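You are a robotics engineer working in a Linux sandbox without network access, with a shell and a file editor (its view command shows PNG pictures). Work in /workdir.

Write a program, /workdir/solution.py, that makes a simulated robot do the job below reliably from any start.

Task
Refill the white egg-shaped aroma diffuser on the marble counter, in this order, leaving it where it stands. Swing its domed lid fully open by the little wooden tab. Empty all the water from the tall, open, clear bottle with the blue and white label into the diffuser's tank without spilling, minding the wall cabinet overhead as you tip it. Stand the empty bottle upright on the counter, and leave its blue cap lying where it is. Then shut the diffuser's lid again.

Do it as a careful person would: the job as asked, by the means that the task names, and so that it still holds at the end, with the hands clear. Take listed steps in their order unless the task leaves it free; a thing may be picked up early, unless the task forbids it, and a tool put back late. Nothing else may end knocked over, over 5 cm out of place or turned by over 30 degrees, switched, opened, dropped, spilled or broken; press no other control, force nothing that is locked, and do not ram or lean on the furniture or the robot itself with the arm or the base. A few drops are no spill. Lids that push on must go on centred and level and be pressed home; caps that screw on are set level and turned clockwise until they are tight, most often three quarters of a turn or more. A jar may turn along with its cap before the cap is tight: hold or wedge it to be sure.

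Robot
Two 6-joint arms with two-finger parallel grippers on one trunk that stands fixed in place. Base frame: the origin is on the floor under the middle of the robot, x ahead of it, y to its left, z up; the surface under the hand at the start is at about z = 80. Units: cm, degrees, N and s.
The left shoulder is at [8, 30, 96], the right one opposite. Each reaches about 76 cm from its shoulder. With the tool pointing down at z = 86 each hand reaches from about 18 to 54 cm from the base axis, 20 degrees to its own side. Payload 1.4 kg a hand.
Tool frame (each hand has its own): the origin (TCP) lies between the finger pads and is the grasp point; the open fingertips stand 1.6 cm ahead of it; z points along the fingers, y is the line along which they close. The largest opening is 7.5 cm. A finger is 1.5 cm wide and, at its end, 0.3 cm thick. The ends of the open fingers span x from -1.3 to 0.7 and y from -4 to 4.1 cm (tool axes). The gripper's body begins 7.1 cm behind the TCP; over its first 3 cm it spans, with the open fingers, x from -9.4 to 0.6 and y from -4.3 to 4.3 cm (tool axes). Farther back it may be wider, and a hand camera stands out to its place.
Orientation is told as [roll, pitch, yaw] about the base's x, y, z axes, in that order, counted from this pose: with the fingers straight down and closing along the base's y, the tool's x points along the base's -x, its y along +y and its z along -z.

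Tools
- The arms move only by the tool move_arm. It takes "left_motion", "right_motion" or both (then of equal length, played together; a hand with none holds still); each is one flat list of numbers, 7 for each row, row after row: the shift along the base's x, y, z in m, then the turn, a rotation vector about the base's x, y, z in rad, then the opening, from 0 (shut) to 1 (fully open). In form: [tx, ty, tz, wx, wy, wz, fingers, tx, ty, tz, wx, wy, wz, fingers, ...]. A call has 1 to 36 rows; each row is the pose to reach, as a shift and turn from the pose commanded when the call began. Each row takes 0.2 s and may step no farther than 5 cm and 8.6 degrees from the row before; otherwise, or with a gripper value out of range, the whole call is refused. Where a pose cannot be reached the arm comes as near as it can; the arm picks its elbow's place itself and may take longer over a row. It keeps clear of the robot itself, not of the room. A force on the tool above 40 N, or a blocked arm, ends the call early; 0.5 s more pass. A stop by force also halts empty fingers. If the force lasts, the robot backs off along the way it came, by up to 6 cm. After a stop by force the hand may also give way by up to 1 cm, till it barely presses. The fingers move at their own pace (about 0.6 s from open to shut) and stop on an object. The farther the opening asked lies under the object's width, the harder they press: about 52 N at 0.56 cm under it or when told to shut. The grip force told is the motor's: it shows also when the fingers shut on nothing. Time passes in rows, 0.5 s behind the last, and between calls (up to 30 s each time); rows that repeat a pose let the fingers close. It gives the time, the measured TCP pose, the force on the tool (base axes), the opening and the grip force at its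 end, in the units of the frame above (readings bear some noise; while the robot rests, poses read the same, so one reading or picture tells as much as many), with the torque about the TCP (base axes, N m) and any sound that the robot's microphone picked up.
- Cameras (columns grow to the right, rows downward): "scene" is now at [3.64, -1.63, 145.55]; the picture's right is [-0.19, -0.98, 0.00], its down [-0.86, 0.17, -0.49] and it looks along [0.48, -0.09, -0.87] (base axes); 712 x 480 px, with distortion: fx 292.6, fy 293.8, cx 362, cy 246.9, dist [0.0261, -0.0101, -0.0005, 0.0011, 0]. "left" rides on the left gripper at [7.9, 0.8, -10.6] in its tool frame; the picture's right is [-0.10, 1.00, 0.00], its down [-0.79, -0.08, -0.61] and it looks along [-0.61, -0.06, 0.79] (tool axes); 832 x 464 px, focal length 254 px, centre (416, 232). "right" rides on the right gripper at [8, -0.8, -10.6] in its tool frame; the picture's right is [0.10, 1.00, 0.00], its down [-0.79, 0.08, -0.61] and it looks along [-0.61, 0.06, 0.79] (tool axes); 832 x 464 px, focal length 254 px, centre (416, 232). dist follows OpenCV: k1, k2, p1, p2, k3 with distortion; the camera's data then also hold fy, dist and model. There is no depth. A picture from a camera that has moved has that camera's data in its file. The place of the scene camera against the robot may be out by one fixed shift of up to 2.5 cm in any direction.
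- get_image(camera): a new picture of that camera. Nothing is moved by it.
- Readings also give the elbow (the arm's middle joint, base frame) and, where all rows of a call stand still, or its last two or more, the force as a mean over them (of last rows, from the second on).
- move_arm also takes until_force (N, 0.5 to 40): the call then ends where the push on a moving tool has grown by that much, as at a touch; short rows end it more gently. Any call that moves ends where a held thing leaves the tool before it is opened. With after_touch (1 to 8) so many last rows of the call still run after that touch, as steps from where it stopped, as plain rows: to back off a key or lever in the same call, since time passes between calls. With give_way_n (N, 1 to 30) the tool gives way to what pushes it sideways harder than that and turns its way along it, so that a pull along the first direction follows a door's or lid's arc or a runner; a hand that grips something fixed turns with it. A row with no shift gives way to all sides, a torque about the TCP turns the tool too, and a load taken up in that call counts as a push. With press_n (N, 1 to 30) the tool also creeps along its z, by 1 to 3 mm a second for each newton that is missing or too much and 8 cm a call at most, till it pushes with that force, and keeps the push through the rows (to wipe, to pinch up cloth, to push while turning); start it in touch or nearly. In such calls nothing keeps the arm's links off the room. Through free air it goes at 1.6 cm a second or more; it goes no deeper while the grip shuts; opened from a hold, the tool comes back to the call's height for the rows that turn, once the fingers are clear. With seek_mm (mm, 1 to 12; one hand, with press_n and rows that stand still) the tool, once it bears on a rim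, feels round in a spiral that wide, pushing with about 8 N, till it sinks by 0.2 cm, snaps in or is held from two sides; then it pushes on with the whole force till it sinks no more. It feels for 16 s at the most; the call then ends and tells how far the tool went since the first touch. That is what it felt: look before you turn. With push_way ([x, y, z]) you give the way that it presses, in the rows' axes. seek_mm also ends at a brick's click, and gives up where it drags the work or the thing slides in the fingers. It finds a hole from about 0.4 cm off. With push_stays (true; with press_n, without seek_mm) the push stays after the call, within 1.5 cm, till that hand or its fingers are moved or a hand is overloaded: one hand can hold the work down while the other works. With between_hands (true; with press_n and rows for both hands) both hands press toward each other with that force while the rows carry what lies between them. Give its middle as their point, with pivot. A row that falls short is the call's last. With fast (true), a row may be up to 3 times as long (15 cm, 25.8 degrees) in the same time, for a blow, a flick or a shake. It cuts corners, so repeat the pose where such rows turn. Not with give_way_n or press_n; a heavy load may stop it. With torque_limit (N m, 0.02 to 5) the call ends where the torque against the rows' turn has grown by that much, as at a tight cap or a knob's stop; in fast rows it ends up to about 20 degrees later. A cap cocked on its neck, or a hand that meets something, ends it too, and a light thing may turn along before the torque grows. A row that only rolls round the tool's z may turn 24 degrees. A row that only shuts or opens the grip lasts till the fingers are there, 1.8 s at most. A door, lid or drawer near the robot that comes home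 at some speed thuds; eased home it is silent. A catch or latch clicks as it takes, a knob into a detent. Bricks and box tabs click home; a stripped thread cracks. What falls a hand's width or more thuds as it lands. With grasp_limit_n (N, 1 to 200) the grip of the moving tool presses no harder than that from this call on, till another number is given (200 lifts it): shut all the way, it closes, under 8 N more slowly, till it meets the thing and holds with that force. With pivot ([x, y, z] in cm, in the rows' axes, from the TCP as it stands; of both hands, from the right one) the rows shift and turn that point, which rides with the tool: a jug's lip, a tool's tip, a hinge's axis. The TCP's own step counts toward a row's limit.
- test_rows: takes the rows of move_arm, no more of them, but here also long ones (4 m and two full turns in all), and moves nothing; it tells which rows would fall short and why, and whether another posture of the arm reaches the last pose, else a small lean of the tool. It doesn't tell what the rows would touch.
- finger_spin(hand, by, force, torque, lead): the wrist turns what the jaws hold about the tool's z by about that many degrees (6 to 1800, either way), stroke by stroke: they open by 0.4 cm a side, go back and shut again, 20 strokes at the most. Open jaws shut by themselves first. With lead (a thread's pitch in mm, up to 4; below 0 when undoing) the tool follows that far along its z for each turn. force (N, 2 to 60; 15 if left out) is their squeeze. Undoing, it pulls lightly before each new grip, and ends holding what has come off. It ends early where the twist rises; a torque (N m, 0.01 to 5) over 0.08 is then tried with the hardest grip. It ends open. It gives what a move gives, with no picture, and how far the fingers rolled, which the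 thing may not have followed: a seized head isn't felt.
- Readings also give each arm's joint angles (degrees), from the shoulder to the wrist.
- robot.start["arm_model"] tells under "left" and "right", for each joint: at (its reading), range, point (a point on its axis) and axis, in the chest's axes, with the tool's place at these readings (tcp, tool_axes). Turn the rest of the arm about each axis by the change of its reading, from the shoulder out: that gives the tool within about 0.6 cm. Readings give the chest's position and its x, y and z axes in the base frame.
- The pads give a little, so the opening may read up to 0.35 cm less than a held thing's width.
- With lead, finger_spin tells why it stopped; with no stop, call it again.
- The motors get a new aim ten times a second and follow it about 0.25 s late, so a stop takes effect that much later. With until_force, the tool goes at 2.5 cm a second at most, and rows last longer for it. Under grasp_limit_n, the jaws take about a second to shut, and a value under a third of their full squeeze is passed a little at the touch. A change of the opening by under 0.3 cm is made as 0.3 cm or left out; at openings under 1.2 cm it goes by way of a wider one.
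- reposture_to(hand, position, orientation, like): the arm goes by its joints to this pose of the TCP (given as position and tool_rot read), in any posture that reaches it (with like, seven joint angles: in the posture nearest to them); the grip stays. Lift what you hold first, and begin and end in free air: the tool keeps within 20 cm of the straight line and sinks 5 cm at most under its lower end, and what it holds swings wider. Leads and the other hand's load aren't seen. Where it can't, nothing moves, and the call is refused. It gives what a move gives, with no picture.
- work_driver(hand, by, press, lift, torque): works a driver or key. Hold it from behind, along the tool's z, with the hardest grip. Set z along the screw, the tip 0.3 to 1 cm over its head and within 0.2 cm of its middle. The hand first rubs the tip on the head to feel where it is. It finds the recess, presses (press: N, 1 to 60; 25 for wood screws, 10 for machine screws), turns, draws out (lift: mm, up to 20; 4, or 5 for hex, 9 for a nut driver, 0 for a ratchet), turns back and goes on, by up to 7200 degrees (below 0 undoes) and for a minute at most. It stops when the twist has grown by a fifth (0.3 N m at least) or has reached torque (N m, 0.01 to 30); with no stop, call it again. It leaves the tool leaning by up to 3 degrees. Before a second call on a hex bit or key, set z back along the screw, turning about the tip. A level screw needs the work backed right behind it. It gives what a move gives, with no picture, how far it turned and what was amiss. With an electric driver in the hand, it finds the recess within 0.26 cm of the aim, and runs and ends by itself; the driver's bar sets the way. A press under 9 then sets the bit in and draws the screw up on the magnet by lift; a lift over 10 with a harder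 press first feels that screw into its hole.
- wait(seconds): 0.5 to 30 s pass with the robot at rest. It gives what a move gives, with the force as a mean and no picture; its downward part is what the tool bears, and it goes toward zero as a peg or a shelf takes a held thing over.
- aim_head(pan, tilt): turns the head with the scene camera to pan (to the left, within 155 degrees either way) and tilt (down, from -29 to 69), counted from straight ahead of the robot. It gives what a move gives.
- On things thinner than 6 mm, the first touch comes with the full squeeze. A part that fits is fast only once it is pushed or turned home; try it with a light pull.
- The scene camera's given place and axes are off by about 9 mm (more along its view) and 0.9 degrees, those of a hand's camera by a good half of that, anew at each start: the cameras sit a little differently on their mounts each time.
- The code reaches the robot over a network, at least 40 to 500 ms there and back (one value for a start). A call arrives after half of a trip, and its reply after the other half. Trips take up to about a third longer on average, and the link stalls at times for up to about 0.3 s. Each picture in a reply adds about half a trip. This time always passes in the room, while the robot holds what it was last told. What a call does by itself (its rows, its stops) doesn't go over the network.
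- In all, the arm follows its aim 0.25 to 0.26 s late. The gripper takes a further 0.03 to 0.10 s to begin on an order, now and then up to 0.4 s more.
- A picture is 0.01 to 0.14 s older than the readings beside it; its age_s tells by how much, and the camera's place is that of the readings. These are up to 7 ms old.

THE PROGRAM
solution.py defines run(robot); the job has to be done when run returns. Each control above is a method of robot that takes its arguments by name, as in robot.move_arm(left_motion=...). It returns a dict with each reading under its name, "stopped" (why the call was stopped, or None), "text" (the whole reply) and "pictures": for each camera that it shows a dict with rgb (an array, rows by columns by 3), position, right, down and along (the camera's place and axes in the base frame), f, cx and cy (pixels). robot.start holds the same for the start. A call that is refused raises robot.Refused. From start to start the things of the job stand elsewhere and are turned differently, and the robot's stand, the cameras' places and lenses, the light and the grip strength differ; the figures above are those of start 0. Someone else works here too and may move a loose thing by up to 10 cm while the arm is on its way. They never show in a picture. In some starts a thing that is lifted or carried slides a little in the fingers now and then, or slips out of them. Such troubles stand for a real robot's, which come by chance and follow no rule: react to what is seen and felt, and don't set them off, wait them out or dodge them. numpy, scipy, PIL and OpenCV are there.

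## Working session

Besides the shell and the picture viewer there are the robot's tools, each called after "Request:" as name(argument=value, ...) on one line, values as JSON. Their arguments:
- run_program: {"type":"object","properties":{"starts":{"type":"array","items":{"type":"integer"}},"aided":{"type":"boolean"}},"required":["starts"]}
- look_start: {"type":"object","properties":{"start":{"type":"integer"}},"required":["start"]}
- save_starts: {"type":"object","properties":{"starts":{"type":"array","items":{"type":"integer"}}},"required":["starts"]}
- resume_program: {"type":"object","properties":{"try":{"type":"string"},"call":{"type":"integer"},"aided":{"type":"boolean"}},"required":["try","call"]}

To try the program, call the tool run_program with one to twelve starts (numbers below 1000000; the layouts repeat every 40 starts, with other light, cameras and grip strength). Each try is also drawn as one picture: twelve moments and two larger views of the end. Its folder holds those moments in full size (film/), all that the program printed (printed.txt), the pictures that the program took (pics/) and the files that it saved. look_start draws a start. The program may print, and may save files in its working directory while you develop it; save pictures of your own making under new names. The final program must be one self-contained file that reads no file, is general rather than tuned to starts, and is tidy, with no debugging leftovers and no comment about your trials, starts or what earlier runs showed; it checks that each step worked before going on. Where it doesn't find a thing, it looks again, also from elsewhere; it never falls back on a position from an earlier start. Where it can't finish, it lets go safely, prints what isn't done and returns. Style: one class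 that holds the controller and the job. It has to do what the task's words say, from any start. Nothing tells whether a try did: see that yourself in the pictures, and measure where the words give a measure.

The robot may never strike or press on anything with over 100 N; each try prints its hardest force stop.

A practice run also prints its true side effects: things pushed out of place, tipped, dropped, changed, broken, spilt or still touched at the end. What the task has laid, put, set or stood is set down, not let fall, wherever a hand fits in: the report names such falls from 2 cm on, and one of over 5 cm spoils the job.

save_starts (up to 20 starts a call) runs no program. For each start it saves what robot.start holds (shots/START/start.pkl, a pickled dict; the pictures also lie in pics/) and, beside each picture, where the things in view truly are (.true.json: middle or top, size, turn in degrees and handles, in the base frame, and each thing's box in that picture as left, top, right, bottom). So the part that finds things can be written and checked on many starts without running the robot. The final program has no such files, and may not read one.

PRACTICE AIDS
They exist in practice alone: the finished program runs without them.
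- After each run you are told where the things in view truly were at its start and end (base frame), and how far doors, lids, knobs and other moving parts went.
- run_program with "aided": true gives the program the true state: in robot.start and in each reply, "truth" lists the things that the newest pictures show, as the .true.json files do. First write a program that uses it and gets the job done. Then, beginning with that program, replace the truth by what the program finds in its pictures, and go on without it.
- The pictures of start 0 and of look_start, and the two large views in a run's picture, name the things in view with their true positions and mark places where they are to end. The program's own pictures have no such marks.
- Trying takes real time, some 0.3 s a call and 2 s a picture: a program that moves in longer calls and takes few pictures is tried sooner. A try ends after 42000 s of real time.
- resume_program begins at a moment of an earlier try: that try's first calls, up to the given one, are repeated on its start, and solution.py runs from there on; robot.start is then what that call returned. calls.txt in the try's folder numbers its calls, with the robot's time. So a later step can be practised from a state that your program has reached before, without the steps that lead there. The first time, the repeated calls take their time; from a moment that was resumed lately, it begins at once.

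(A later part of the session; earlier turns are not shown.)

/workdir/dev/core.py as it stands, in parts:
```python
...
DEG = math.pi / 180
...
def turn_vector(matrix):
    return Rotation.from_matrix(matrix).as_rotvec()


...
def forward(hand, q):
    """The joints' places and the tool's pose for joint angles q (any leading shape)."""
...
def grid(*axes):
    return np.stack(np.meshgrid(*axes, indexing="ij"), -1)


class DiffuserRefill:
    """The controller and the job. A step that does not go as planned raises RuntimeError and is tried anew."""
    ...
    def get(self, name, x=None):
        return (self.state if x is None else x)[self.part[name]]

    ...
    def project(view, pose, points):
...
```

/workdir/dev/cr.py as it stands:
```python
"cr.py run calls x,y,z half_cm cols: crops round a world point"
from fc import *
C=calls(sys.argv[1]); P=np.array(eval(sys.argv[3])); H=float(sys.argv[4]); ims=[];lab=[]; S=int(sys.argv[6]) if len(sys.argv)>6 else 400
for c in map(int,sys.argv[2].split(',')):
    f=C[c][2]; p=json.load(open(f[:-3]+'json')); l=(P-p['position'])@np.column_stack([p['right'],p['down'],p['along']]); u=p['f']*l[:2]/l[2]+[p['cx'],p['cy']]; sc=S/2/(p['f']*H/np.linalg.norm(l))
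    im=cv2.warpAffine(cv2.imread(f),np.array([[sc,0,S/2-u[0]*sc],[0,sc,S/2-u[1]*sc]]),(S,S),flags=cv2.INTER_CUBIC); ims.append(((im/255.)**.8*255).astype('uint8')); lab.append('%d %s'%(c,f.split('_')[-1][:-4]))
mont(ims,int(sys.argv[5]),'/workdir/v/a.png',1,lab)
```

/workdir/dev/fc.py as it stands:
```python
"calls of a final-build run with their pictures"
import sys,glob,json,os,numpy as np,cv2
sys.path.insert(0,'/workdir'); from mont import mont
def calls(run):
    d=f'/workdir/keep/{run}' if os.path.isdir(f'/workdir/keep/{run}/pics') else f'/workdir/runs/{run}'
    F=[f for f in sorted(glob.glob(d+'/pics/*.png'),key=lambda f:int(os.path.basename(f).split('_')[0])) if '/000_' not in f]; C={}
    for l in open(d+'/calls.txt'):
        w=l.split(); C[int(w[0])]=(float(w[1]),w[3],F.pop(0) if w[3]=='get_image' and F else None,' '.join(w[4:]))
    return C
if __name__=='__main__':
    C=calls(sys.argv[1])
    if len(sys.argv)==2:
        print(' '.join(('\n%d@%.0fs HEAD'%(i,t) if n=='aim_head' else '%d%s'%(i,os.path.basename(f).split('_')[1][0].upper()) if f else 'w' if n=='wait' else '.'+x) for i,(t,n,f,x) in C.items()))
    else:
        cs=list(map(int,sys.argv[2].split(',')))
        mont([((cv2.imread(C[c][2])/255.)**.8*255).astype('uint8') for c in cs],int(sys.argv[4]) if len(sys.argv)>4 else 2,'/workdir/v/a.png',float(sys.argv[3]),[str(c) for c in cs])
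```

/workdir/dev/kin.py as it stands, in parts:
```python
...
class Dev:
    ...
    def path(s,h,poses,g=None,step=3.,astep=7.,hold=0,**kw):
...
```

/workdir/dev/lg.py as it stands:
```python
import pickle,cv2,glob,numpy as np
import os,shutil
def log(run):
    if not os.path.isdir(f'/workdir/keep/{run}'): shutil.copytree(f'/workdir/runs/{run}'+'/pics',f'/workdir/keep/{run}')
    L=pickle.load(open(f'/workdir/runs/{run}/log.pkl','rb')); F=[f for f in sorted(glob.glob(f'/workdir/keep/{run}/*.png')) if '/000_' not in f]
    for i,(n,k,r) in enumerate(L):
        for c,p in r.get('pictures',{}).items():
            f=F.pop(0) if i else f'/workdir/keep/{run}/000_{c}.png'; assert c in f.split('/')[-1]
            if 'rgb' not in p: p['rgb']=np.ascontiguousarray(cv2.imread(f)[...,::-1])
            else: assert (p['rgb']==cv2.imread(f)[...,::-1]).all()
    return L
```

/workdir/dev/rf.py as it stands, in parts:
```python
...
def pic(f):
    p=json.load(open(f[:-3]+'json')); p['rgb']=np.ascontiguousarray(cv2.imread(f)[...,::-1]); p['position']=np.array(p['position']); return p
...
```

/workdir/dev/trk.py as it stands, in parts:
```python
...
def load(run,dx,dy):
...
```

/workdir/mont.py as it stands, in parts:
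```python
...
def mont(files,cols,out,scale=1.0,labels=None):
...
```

View /workdir/v/a.png

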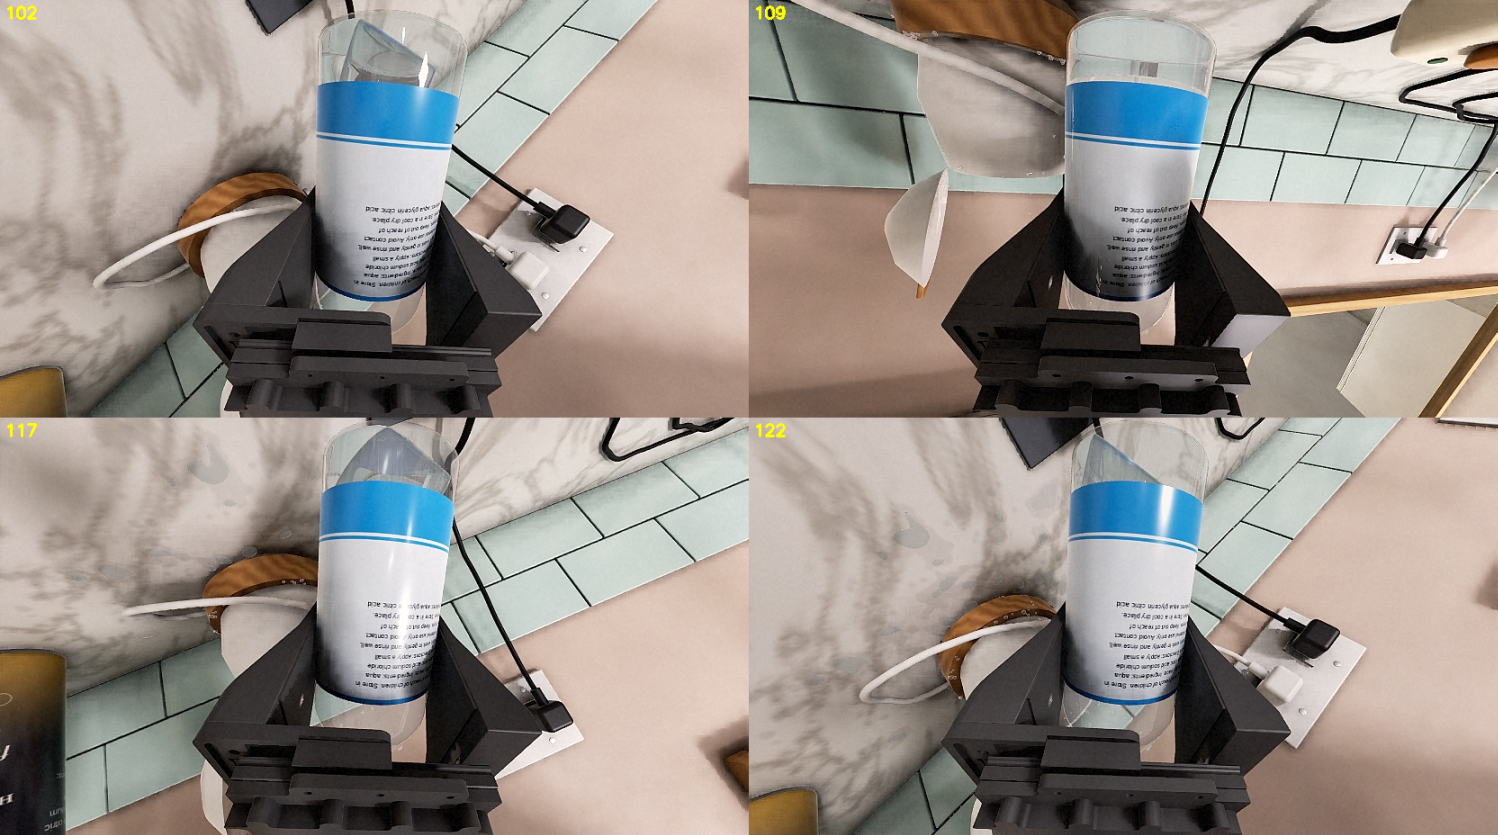

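```bash
cd /workdir/dev; cat > f1.py <<'EOF'
import pickle,glob,numpy as np
from core import *
np.set_printoptions(precision=1,suppress=True,linewidth=190)
def jac(h,q):
    a=forward(h,q); J=[]
    for k in range(6):
        b=forward(h,q+1e-5*np.eye(6)[k]); J.append(np.r_[(b.tcp-a.tcp)/100,turn_vector(b.axes@a.axes.T)]*1e5)
    return np.array(J).T
if __name__=='__main__':
  for f in sorted(glob.glob('/workdir/runs/0[23][0-9]*/log.pkl')):
    if f.split('/')[3][:3] not in('029','030','031','032'): continue
    L=pickle.load(open(f,'rb')); W=[i for i,(n,k,r) in enumerate(L) if n=='wait' and k['seconds']>1]
    for i,(n,k,r) in enumerate(L):
        if n in('move_arm',) and ('029' not in f or any(w-2<=i<=w for w in W)):
            h='left' if 'left_motion' in k else 'right'; q=np.delete(r[h+'_joint angles'],2); F=np.array(r[h+'_contact_force']); Ji=np.linalg.inv(jac(h,q*DEG).T)
            print(f.split('/')[3],i,'q',q,'F',F,'%.0f'%np.linalg.norm(F),'tau',(jac(h,q*DEG).T@np.r_[F,r[h+'_torque']]).round(2).tolist(),'gain',np.linalg.norm(Ji[:3],axis=0))
EOF
python f1.py; grep -l "STOPPED" ../runs/*/printed.txt | xargs grep STOPPED | cut -c1-260
```

```text
029_start104 163 q [ 12.9  48.3  57.1  36.1  92.1 -74.8] F [-11.   -2.8  -3.1] 12 tau [-0.73, 2.06, 3.44, 2.58, 0.22, 0.51] gain [ 1.9  5.5 10.5  5.8  1.2  1.5]
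029_start104 164 q [  26.8   59.1   33.8   37.3  146.4 -110.9] F [-12.1  -8.7  -3.6] 15 tau [-3.65, 0.42, 1.6, 1.41, 1.44, 0.67] gain [ 1.8 11.1 22.4 12.   1.4  2.1]
029_start105 99 q [ 14.6  43.1  62.3  52.5 110.8 -39.4] F [ 1.  -0.1 -1.1] 1 tau [-0.06, 0.43, 0.05, -0.22, -0.12, -0.0] gain [2.1 5.1 9.4 5.4 0.8 2.1]
029_start105 100 q [ 25.   48.2  61.   20.3 167.3 -98.2] F [-0.6 -0.8 -0.6] 1 tau [-0.37, 0.1, 0.14, -0.03, 0.02, 0.14] gain [ 1.9  5.3 10.2  9.2  1.5  5.5]
029_start108 114 q [26.2 52.5 55.1 25.5 85.2 72.4] F [ 9.   3.9 -1.8] 10 tau [-0.84, 0.96, -0.99, -1.28, 0.49, 0.26] gain [ 1.9  5.7 11.   6.   1.4  1.3]
029_start108 115 q [ 12.   60.5  36.3  31.   28.  108.5] F [10.7  1.8  2.2] 11 tau [-2.37, -0.04, -0.94, -0.72, 1.66, 0.52] gain [ 1.8  9.9 20.  10.9  1.4  2.3]
029_start113 107 q [26.8 57.9 37.4 41.5 97.5 86.8] F [ 1.7  1.6 -2.4] 3 tau [0.38, 1.55, 0.7, 0.02, -0.01, -0.02] gain [ 1.8  9.4 18.9  9.9  1.3  1.4]
029_start113 108 q [ 10.3  61.   36.2  34.1  24.4 105.5] F [-4.4 -0.8 -0.2] 4 tau [0.66, -0.33, 0.19, 0.27, -0.44, -0.16] gain [ 1.8 10.  20.2 11.3  1.3  2.9]
029_start81 107 q [10.9 49.2 57.4 35.4 59.8 49.5] F [ 2.3  1.  -2.3] 3 tau [-0.01, 1.21, 0.33, -0.22, 0.37, -0.02] gain [ 1.9  5.5 10.4  5.9  1.2  1.8]
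029_start81 108 q [  3.3  56.   44.   26.9  25.8 111.7] F [-9.3  0.7 -2.2] 10 tau [2.17, 0.13, 1.01, 0.61, -0.96, -0.46] gain [ 1.8  7.6 15.   8.6  1.5  2.5]
029_start82 105 q [ 35.2  61.   46.1   5.6  40.3 113.3] F [ 2.4 -1.9  0.5] 3 tau [-0.31, -0.1, -0.37, -0.2, 0.36, 0.06] gain [ 1.8  7.1 13.9  7.5  1.6  1. ]
029_start85 103 q [  26.    63.3   32.    27.7  150.2 -107.8] F [-4.5 -2.3 -0.3] 5 tau [-0.85, -0.35, 0.18, 0.29, 0.64, 0.18] gain [ 1.8 12.1 24.6 13.   1.5  1.9]
029_start87 101 q [ 25.7  53.1  56.3  34.6 140.8 -22. ] F [-2.8 -1.8 -1.7] 4 tau [-0.67, 0.89, 1.05, 0.55, 0.02, 0.14] gain [ 1.9  5.6 10.8  6.5  1.1  2.4]
029_start87 102 q [  29.4   55.9   58.5   -6.2  163.6 -111.7] F [10.6  5.8 -1. ] 12 tau [1.94, 1.69, -0.32, -0.0, -1.96, -0.34] gain [ 1.8  5.4 10.2  6.2  1.7  2. ]
029_start90 101 q [ 17.2  52.5  54.5  23.6 109.6 -49.8] F [-8.5 -3.8 -3. ] 10 tau [-1.47, 1.92, 2.77, 1.89, 0.52, 0.26] gain [ 1.9  5.8 11.1  6.1  1.4  1.3]
029_start90 102 q [  28.    65.7   25.4   30.4  151.1 -102.3] F [-3.5 -2.4 -1.2] 4 tau [-0.94, 0.22, 0.39, 0.33, 0.46, 0.17] gain [ 1.8 18.8 38.4 20.   1.5  1.9]
029_start91 114 q [  8.7  54.6  46.9  20.5  35.  115.3] F [-11.3  -1.   -2.7] 12 tau [2.14, 0.32, 1.47, 0.91, -1.24, -0.51] gain [ 1.8  6.9 13.6  7.5  1.5  1.7]
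029_start94 106 q [ 6.1 38.1 77.7 26.8 33.3 94. ] F [2.4 0.1 0.8] 3 tau [-0.51, -0.23, -0.59, -0.27, 0.27, 0.11] gain [2.1 4.2 7.4 5.5 1.3 3. ]
029_start96 106 q [ 17.8  46.6  64.1  34.8 124.3 -30. ] F [10.3  4.7 -1.3] 11 tau [1.95, 0.31, -1.97, -1.96, -1.0, 0.03] gain [2.  4.9 9.1 5.4 1.1 2. ]
029_start96 107 q [  23.9   48.2   68.8   -3.5  155.7 -108.5] F [ 6.5  3.1 -0.3] 7 tau [1.3, 0.85, -0.48, -0.14, -1.1, -0.24] gain [1.9 4.6 8.4 5.3 1.7 1.8]
030_start81 1 q [ -4.1 -36.4 119.6  62.1  90.    0.3] F [-0.7  0.4 -1.2] 1 tau [-0.1, 0.15, 0.48, 0.26, 0.1, -0.02] gain [7.1 3.9 4.9 4.1 4.  5.8]
030_start81 2 q [10.5 60.8 58.8 11.4 26.7 79.5] F [-14.2   1.9   1.1] 14 tau [2.75, -0.43, 1.67, 0.95, -1.88, -0.36] gain [ 1.8  5.4 10.2  6.5  1.4  2.7]
030_start81 7 q [  3.3  56.9  42.1  28.7  25.9 111.2] F [-13.9   0.6  -2.2] 14 tau [3.11, -0.37, 1.14, 0.88, -1.61, -0.65] gain [ 1.8  8.  16.   9.1  1.4  2.5]
030_start81 13 q [10.8 49.1 57.3 34.3 58.7 49.7] F [ 7.   0.3 -0.5] 7 tau [-1.37, 0.27, -1.03, -1.07, 0.61, 0.14] gain [ 1.9  5.5 10.5  5.9  1.2  1.7]
030_start81 14 q [11.1 49.1 58.1 34.5 60.2 49.2] F [-3.  -0.9 -0.4] 3 tau [0.19, 0.24, 0.69, 0.55, -0.2, -0.08] gain [ 1.9  5.4 10.3  5.8  1.2  1.7]
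031_start81 4 q [  3.2  56.9  42.   29.1  25.7 111.1] F [-16.2   1.7  -3. ] 17 tau [4.15, -0.14, 1.52, 1.11, -1.82, -0.73] gain [ 1.8  8.1 16.1  9.2  1.4  2.6]
031_start81 10 q [10.7 49.5 56.8 34.7 58.5 49.8] F [ 6.9  1.3 -0.2] 7 tau [-0.81, 0.09, -1.15, -1.12, 0.49, 0.17] gain [ 1.9  5.6 10.6  6.   1.2  1.8]
031_start81 11 q [11.1 48.9 57.7 34.1 60.1 49. ] F [6.6 0.5 0.5] 7 tau [-1.18, -0.36, -1.4, -1.19, 0.47, 0.14] gain [ 1.9  5.5 10.4  5.8  1.2  1.7]
032_start87 1 q [ -3.9 -36.3 119.3  62.3  90.4   0.3] F [ 0.7 -0.2 -0.6] 1 tau [0.05, 0.13, 0.08, -0.12, -0.03, 0.0] gain [7.1 3.9 4.9 4.1 4.  5.8]
032_start87 2 q [ 10.4  56.2  68.6  -2.7  31.7 109.4] F [-8.8  1.6  1.9] 9 tau [1.46, -1.07, 0.66, 0.3, -1.37, -0.23] gain [1.9 4.6 8.4 5.3 1.6 1.9]
032_start87 7 q [ 28.8  66.   35.2  42.1 161.2 -57.4] F [ 9.3  7.7 -0.4] 12 tau [3.3, 0.62, -0.75, -0.98, -1.4, -0.2] gain [ 1.8 10.7 21.7 13.2  1.1  4.5]
032_start87 17 q [  29.3   55.9   58.5   -6.6  163.6 -112. ] F [ 4.6  1.  -3.3] 6 tau [-0.03, 2.17, 0.79, 0.18, -0.88, 0.04] gain [ 1.8  5.4 10.2  6.2  1.7  1.9]
032_start87 23 q [ 25.9  53.   55.2  35.7 142.3 -22.5] F [ 7.5  3.8 -0.4] 8 tau [1.27, 0.13, -1.29, -1.23, -0.73, 0.01] gain [ 1.9  5.8 11.1  6.6  1.1  2.5]
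032_start87 24 q [ 25.8  52.3  58.2  32.7 141.3 -22.2] F [7.2 4.3 0.9] 8 tau [1.54, -0.63, -1.8, -1.32, -0.6, -0.01] gain [ 1.9  5.4 10.3  6.3  1.1  2.4]
../runs/023_start13/printed.txt:  STOPPED 133 move_arm stopped in row 5 (right hand): the force on the tool passed its limit at 40 N (the readings are from after the stop); the commanded pose is now the measured one
../runs/023_start13/printed.txt:  STOPPED 153 move_arm stopped in row 6 (right hand): the force on the tool passed its limit at 57 N (the readings are from after the stop); the commanded pose is now the measured one
../runs/023_start27/printed.txt:  STOPPED 201 move_arm stopped in row 36 (left hand): the arm was blocked; the commanded pose is now the measured one
../runs/028_start67/printed.txt:  STOPPED 154 move_arm stopped in row 6 (right hand): the held thing left the tool; the commanded pose is now the measured one
```

```bash
cd /workdir/dev; python cr.py 033_start131 75,125,105,76,126,109,77,127,112 65.8,-14,87 19 3 480; ls ../keep/033_start131/film; cat ds.py; cat w1.py | head -40
```

```text
00_0s.png
01_32s.png
02_44s.png
03_67s.png
04_91s.png
05_130s.png
06_166s.png
07_233s.png
08_263s.png
09_281s.png
10_290s.png
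11_308s.png
"ds.py runs: specks between the scene pictures of the surveys before and after the pour"
import sys,re,cv2,numpy as np; sys.path.insert(0,'/workdir'); from mont import mont; from lg import log
import core
ims=[];lab=[]
for run in sys.argv[1:]:
    L=log(run); N=open(f'/workdir/runs/{run}/notes.txt').read(); S=[int(a) for a in re.findall(r'\[(\d+)\] survey',N)]; p=re.findall(r'\[(\d+)\] pour',N)
    if not p or max(S)<int(p[-1]): continue
    a,b=(L[k-2][2]['pictures']['scene'] for k in (max(s for s in S if s<int(p[0])),min(s for s in S if s>int(p[-1]))))
    D=[t for t in L[S[-1]-2][2].get('truth',[]) if t['name']=='aroma diffuser']; D=D[0]['centre'] if D else [*map(float,re.findall(r'survey.*? / \[\s*(\S+)\s+([-\d.]+)',N)[-1]),85]
    c=core.DiffuserRefill.project(core.SimpleNamespace(picture=a),(np.array(a['position']),np.column_stack([a['right'],a['down'],a['along']])),np.array(D)-[0,0,3]).astype(int)
    A,B=(np.log(x['rgb'].astype(np.float32).mean(2)+20) for x in (a,b)); w=np.eye(2,3,dtype=np.float32); m=np.zeros(A.shape,'uint8'); m[c[1]-70:c[1]+70,c[0]-70:c[0]+70]=1
    w=cv2.findTransformECC(A,B,w,cv2.MOTION_TRANSLATION,(3,30,1e-5),m,1)[1]; B=cv2.warpAffine(B,w,A.shape[::-1],flags=cv2.INTER_CUBIC|cv2.WARP_INVERSE_MAP)
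    d=cv2.GaussianBlur(B-A,(0,0),.6); d=(d-cv2.GaussianBlur(d,(0,0),3))[c[1]-70:c[1]+70,c[0]-70:c[0]+70]
    ims.append(cv2.cvtColor(np.clip(d*1500+128,0,255).astype('uint8'),cv2.COLOR_GRAY2BGR)); lab.append(run[9:])
mont(ims,5,'/workdir/v/a.png',1.8,lab)
import sys,re,cv2,numpy as np; sys.path.insert(0,'/workdir'); from mont import mont; from lg import log
ims=[];lab=[]
for run in sys.argv[2:]:
    L=log(run); N=open(f'/workdir/runs/{run}/notes.txt').read(); p=int(re.findall(r'\[(\d+)\] pour',N)[-1])
    I=[i for i in range(p,len(L)) if L[i][0]=='get_image' and L[i][1]['camera']!='scene']
    im=list(L[I[int(sys.argv[1])]][2]['pictures'].values())[0]['rgb'][...,::-1]
    ims.append((255*(im[0:420,230:620]/255)**.6).astype('uint8')); lab.append(run[9:])
mont(ims,4,'/workdir/v/a.png',1.15,lab)
```

View /workdir/v/a.png

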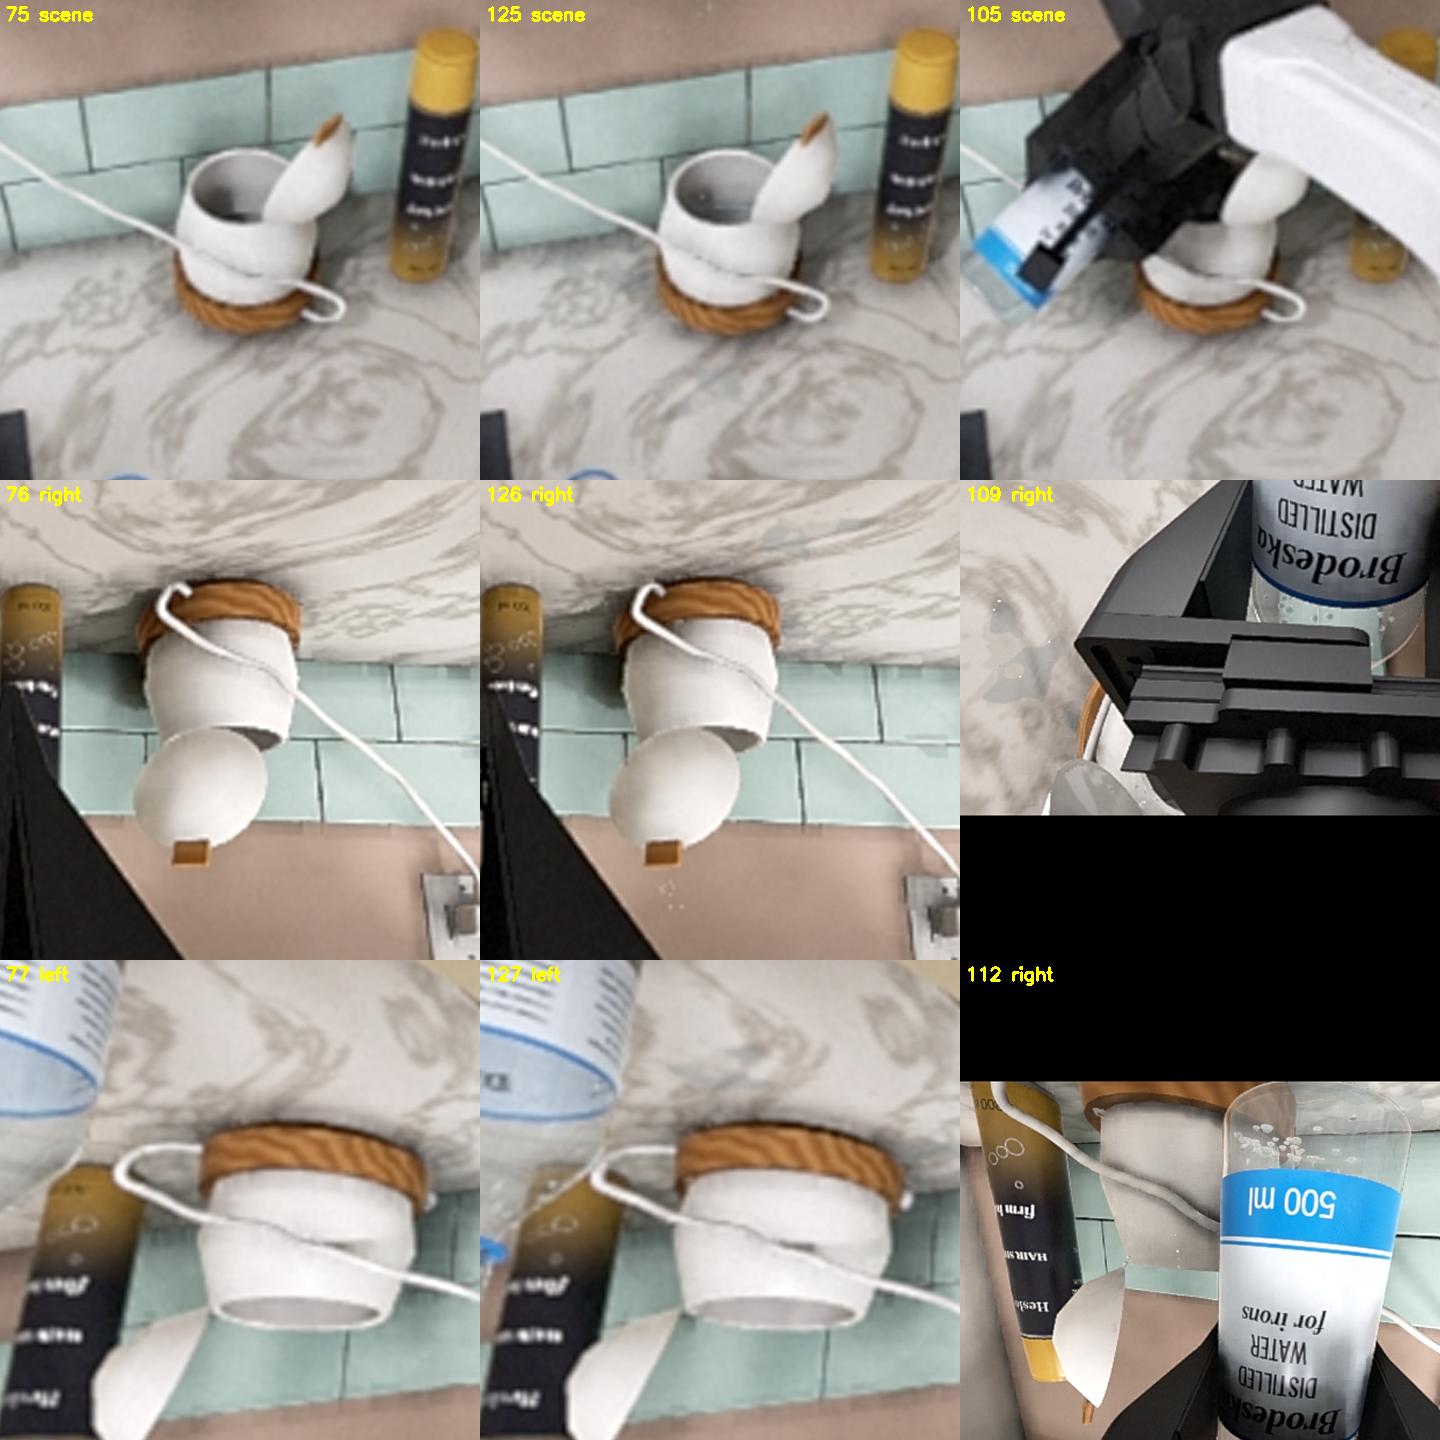

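```bash
cd /workdir
cd dev; cat > ds2.py <<'EOF'
"ds2.py runs: wet spots on the counter, seen from above, from the scene pictures before and after the pour"
from rf import *
import re,pickle
from lg import log
import core as m
def where(run):
    T=json.load(open(glob.glob('/workdir/shots/%d/pics/*scene.true.json'%(int(run.split('start')[1])%40))[0])); T=T if isinstance(T,list) else T['things']
    t=[t for t in T if t['name']=='aroma diffuser'][0]; return np.array(t['centre'])
def pair(run):
    if os.path.exists(f'/workdir/runs/{run}/log.pkl'):
        L=log(run); W=[i for i,(n,k,r) in enumerate(L) if n=='wait' and k['seconds']>1]; S=[i+1 for i,l in enumerate(L) if l[0]=='aim_head']; get=lambda k:L[k][2]['pictures']['scene']
    else:
        C=calls(run); W=[i for i,c in C.items() if c[1]=='wait'][1:]; S=[i+1 for i,c in C.items() if c[1]=='aim_head']; get=lambda k:pic(C[k][2])
    return get(max(s for s in S if s<W[0])),get(min(s for s in S if s>W[-1]))
if __name__=='__main__':
  ims=[];lab=[]
  for run in sys.argv[1:]:
    D=where(run); G=m.grid(D[0]+np.linspace(14,-24,280),D[1]+np.linspace(19,-19,280),[80.])[:,:,0]
    A,B=(np.log(m.map_coordinates(p['rgb'].astype(np.float32)[...,0],m.DiffuserRefill.project(m.SimpleNamespace(picture=p),(np.array(p['position']),np.column_stack([p['right'],p['down'],p['along']])),G).transpose(2,0,1)[::-1],order=3).clip(0)+20) for p in pair(run))
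    w=cv2.findTransformECC(A,B,np.eye(2,3,dtype=np.float32),cv2.MOTION_AFFINE,(3,30,1e-5),None,1)[1]; B=cv2.warpAffine(B,w,A.shape[::-1],flags=cv2.INTER_CUBIC|cv2.WARP_INVERSE_MAP,borderMode=cv2.BORDER_REPLICATE)
    d=cv2.GaussianBlur(B-A,(0,0),1.3); d-=np.median(d)
    ims.append(cv2.cvtColor(np.clip(d*1200+128,0,255).astype('uint8'),cv2.COLOR_GRAY2BGR)); lab.append(run[9:])
  mont(ims,6,'/workdir/v/a.png',1,lab)
EOF
python ds2.py $(ls ../keep | grep "^033") $(ls ../keep | grep "^029")
```

```text
(no output)
```

View /workdir/v/a.png

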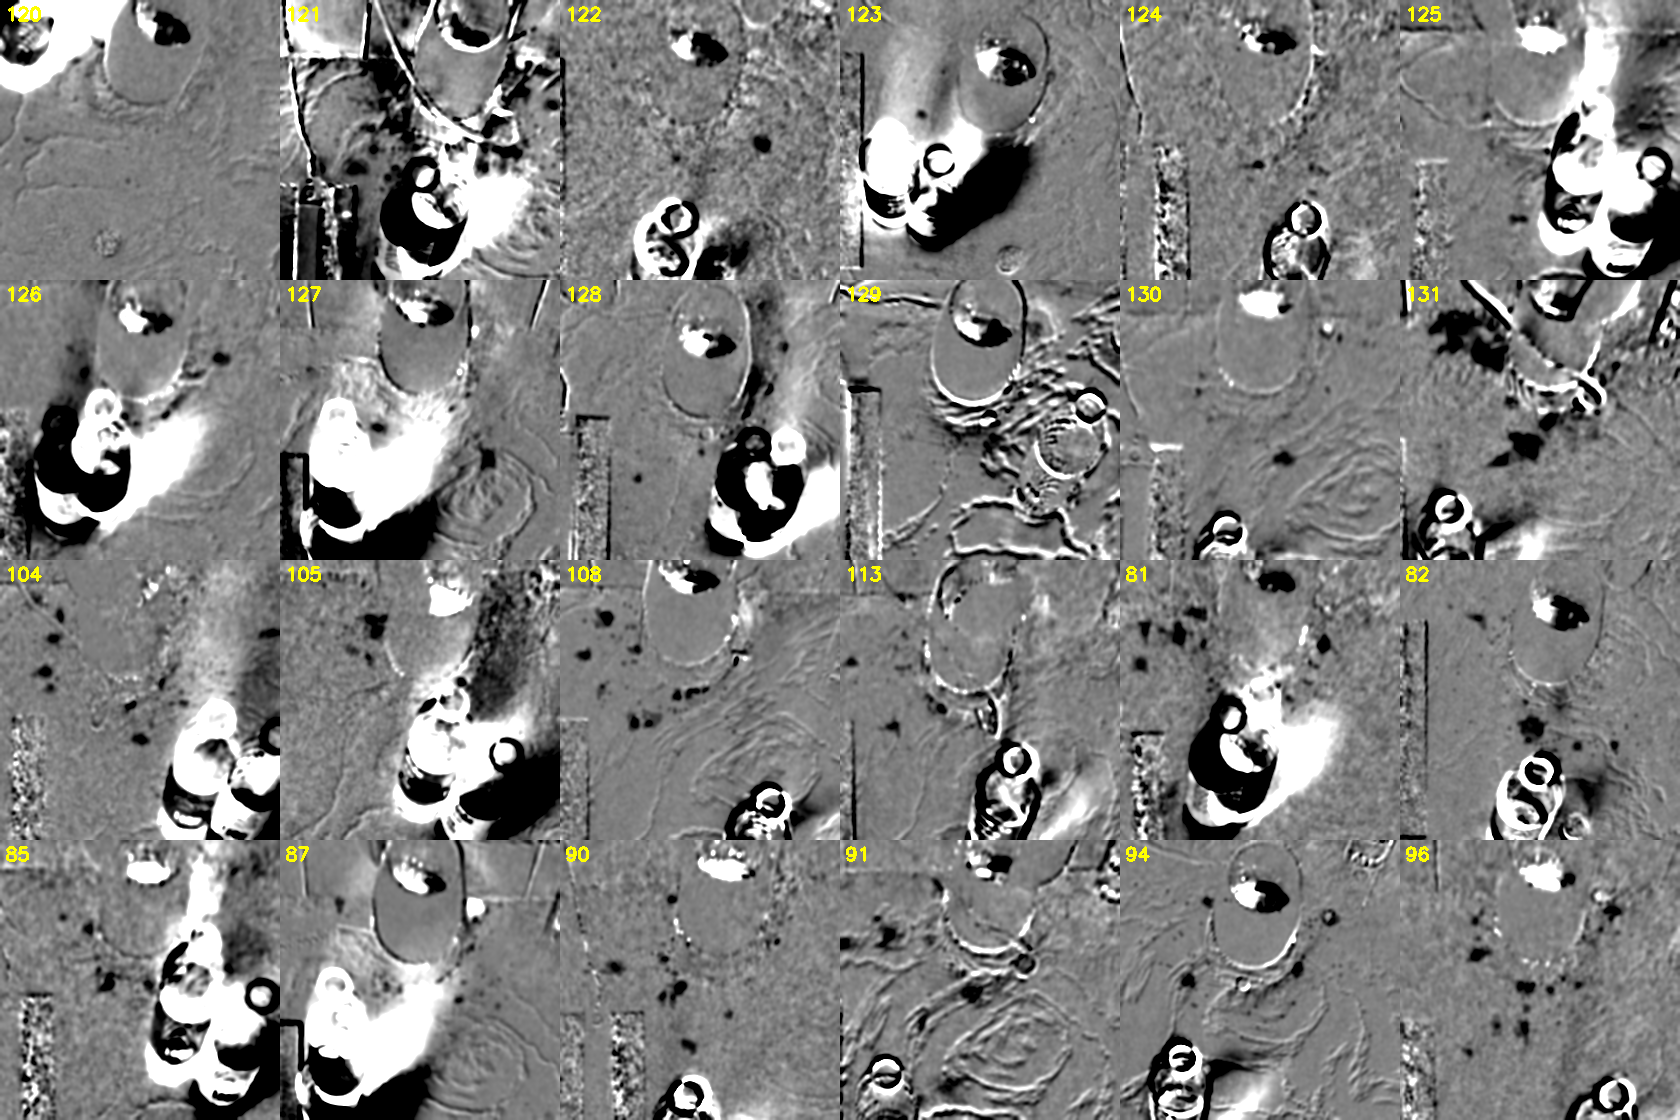

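```bash
cd /workdir/dev; python fc.py 033_start131 96,112,104,109 1.15
```

```text
(no output)
```

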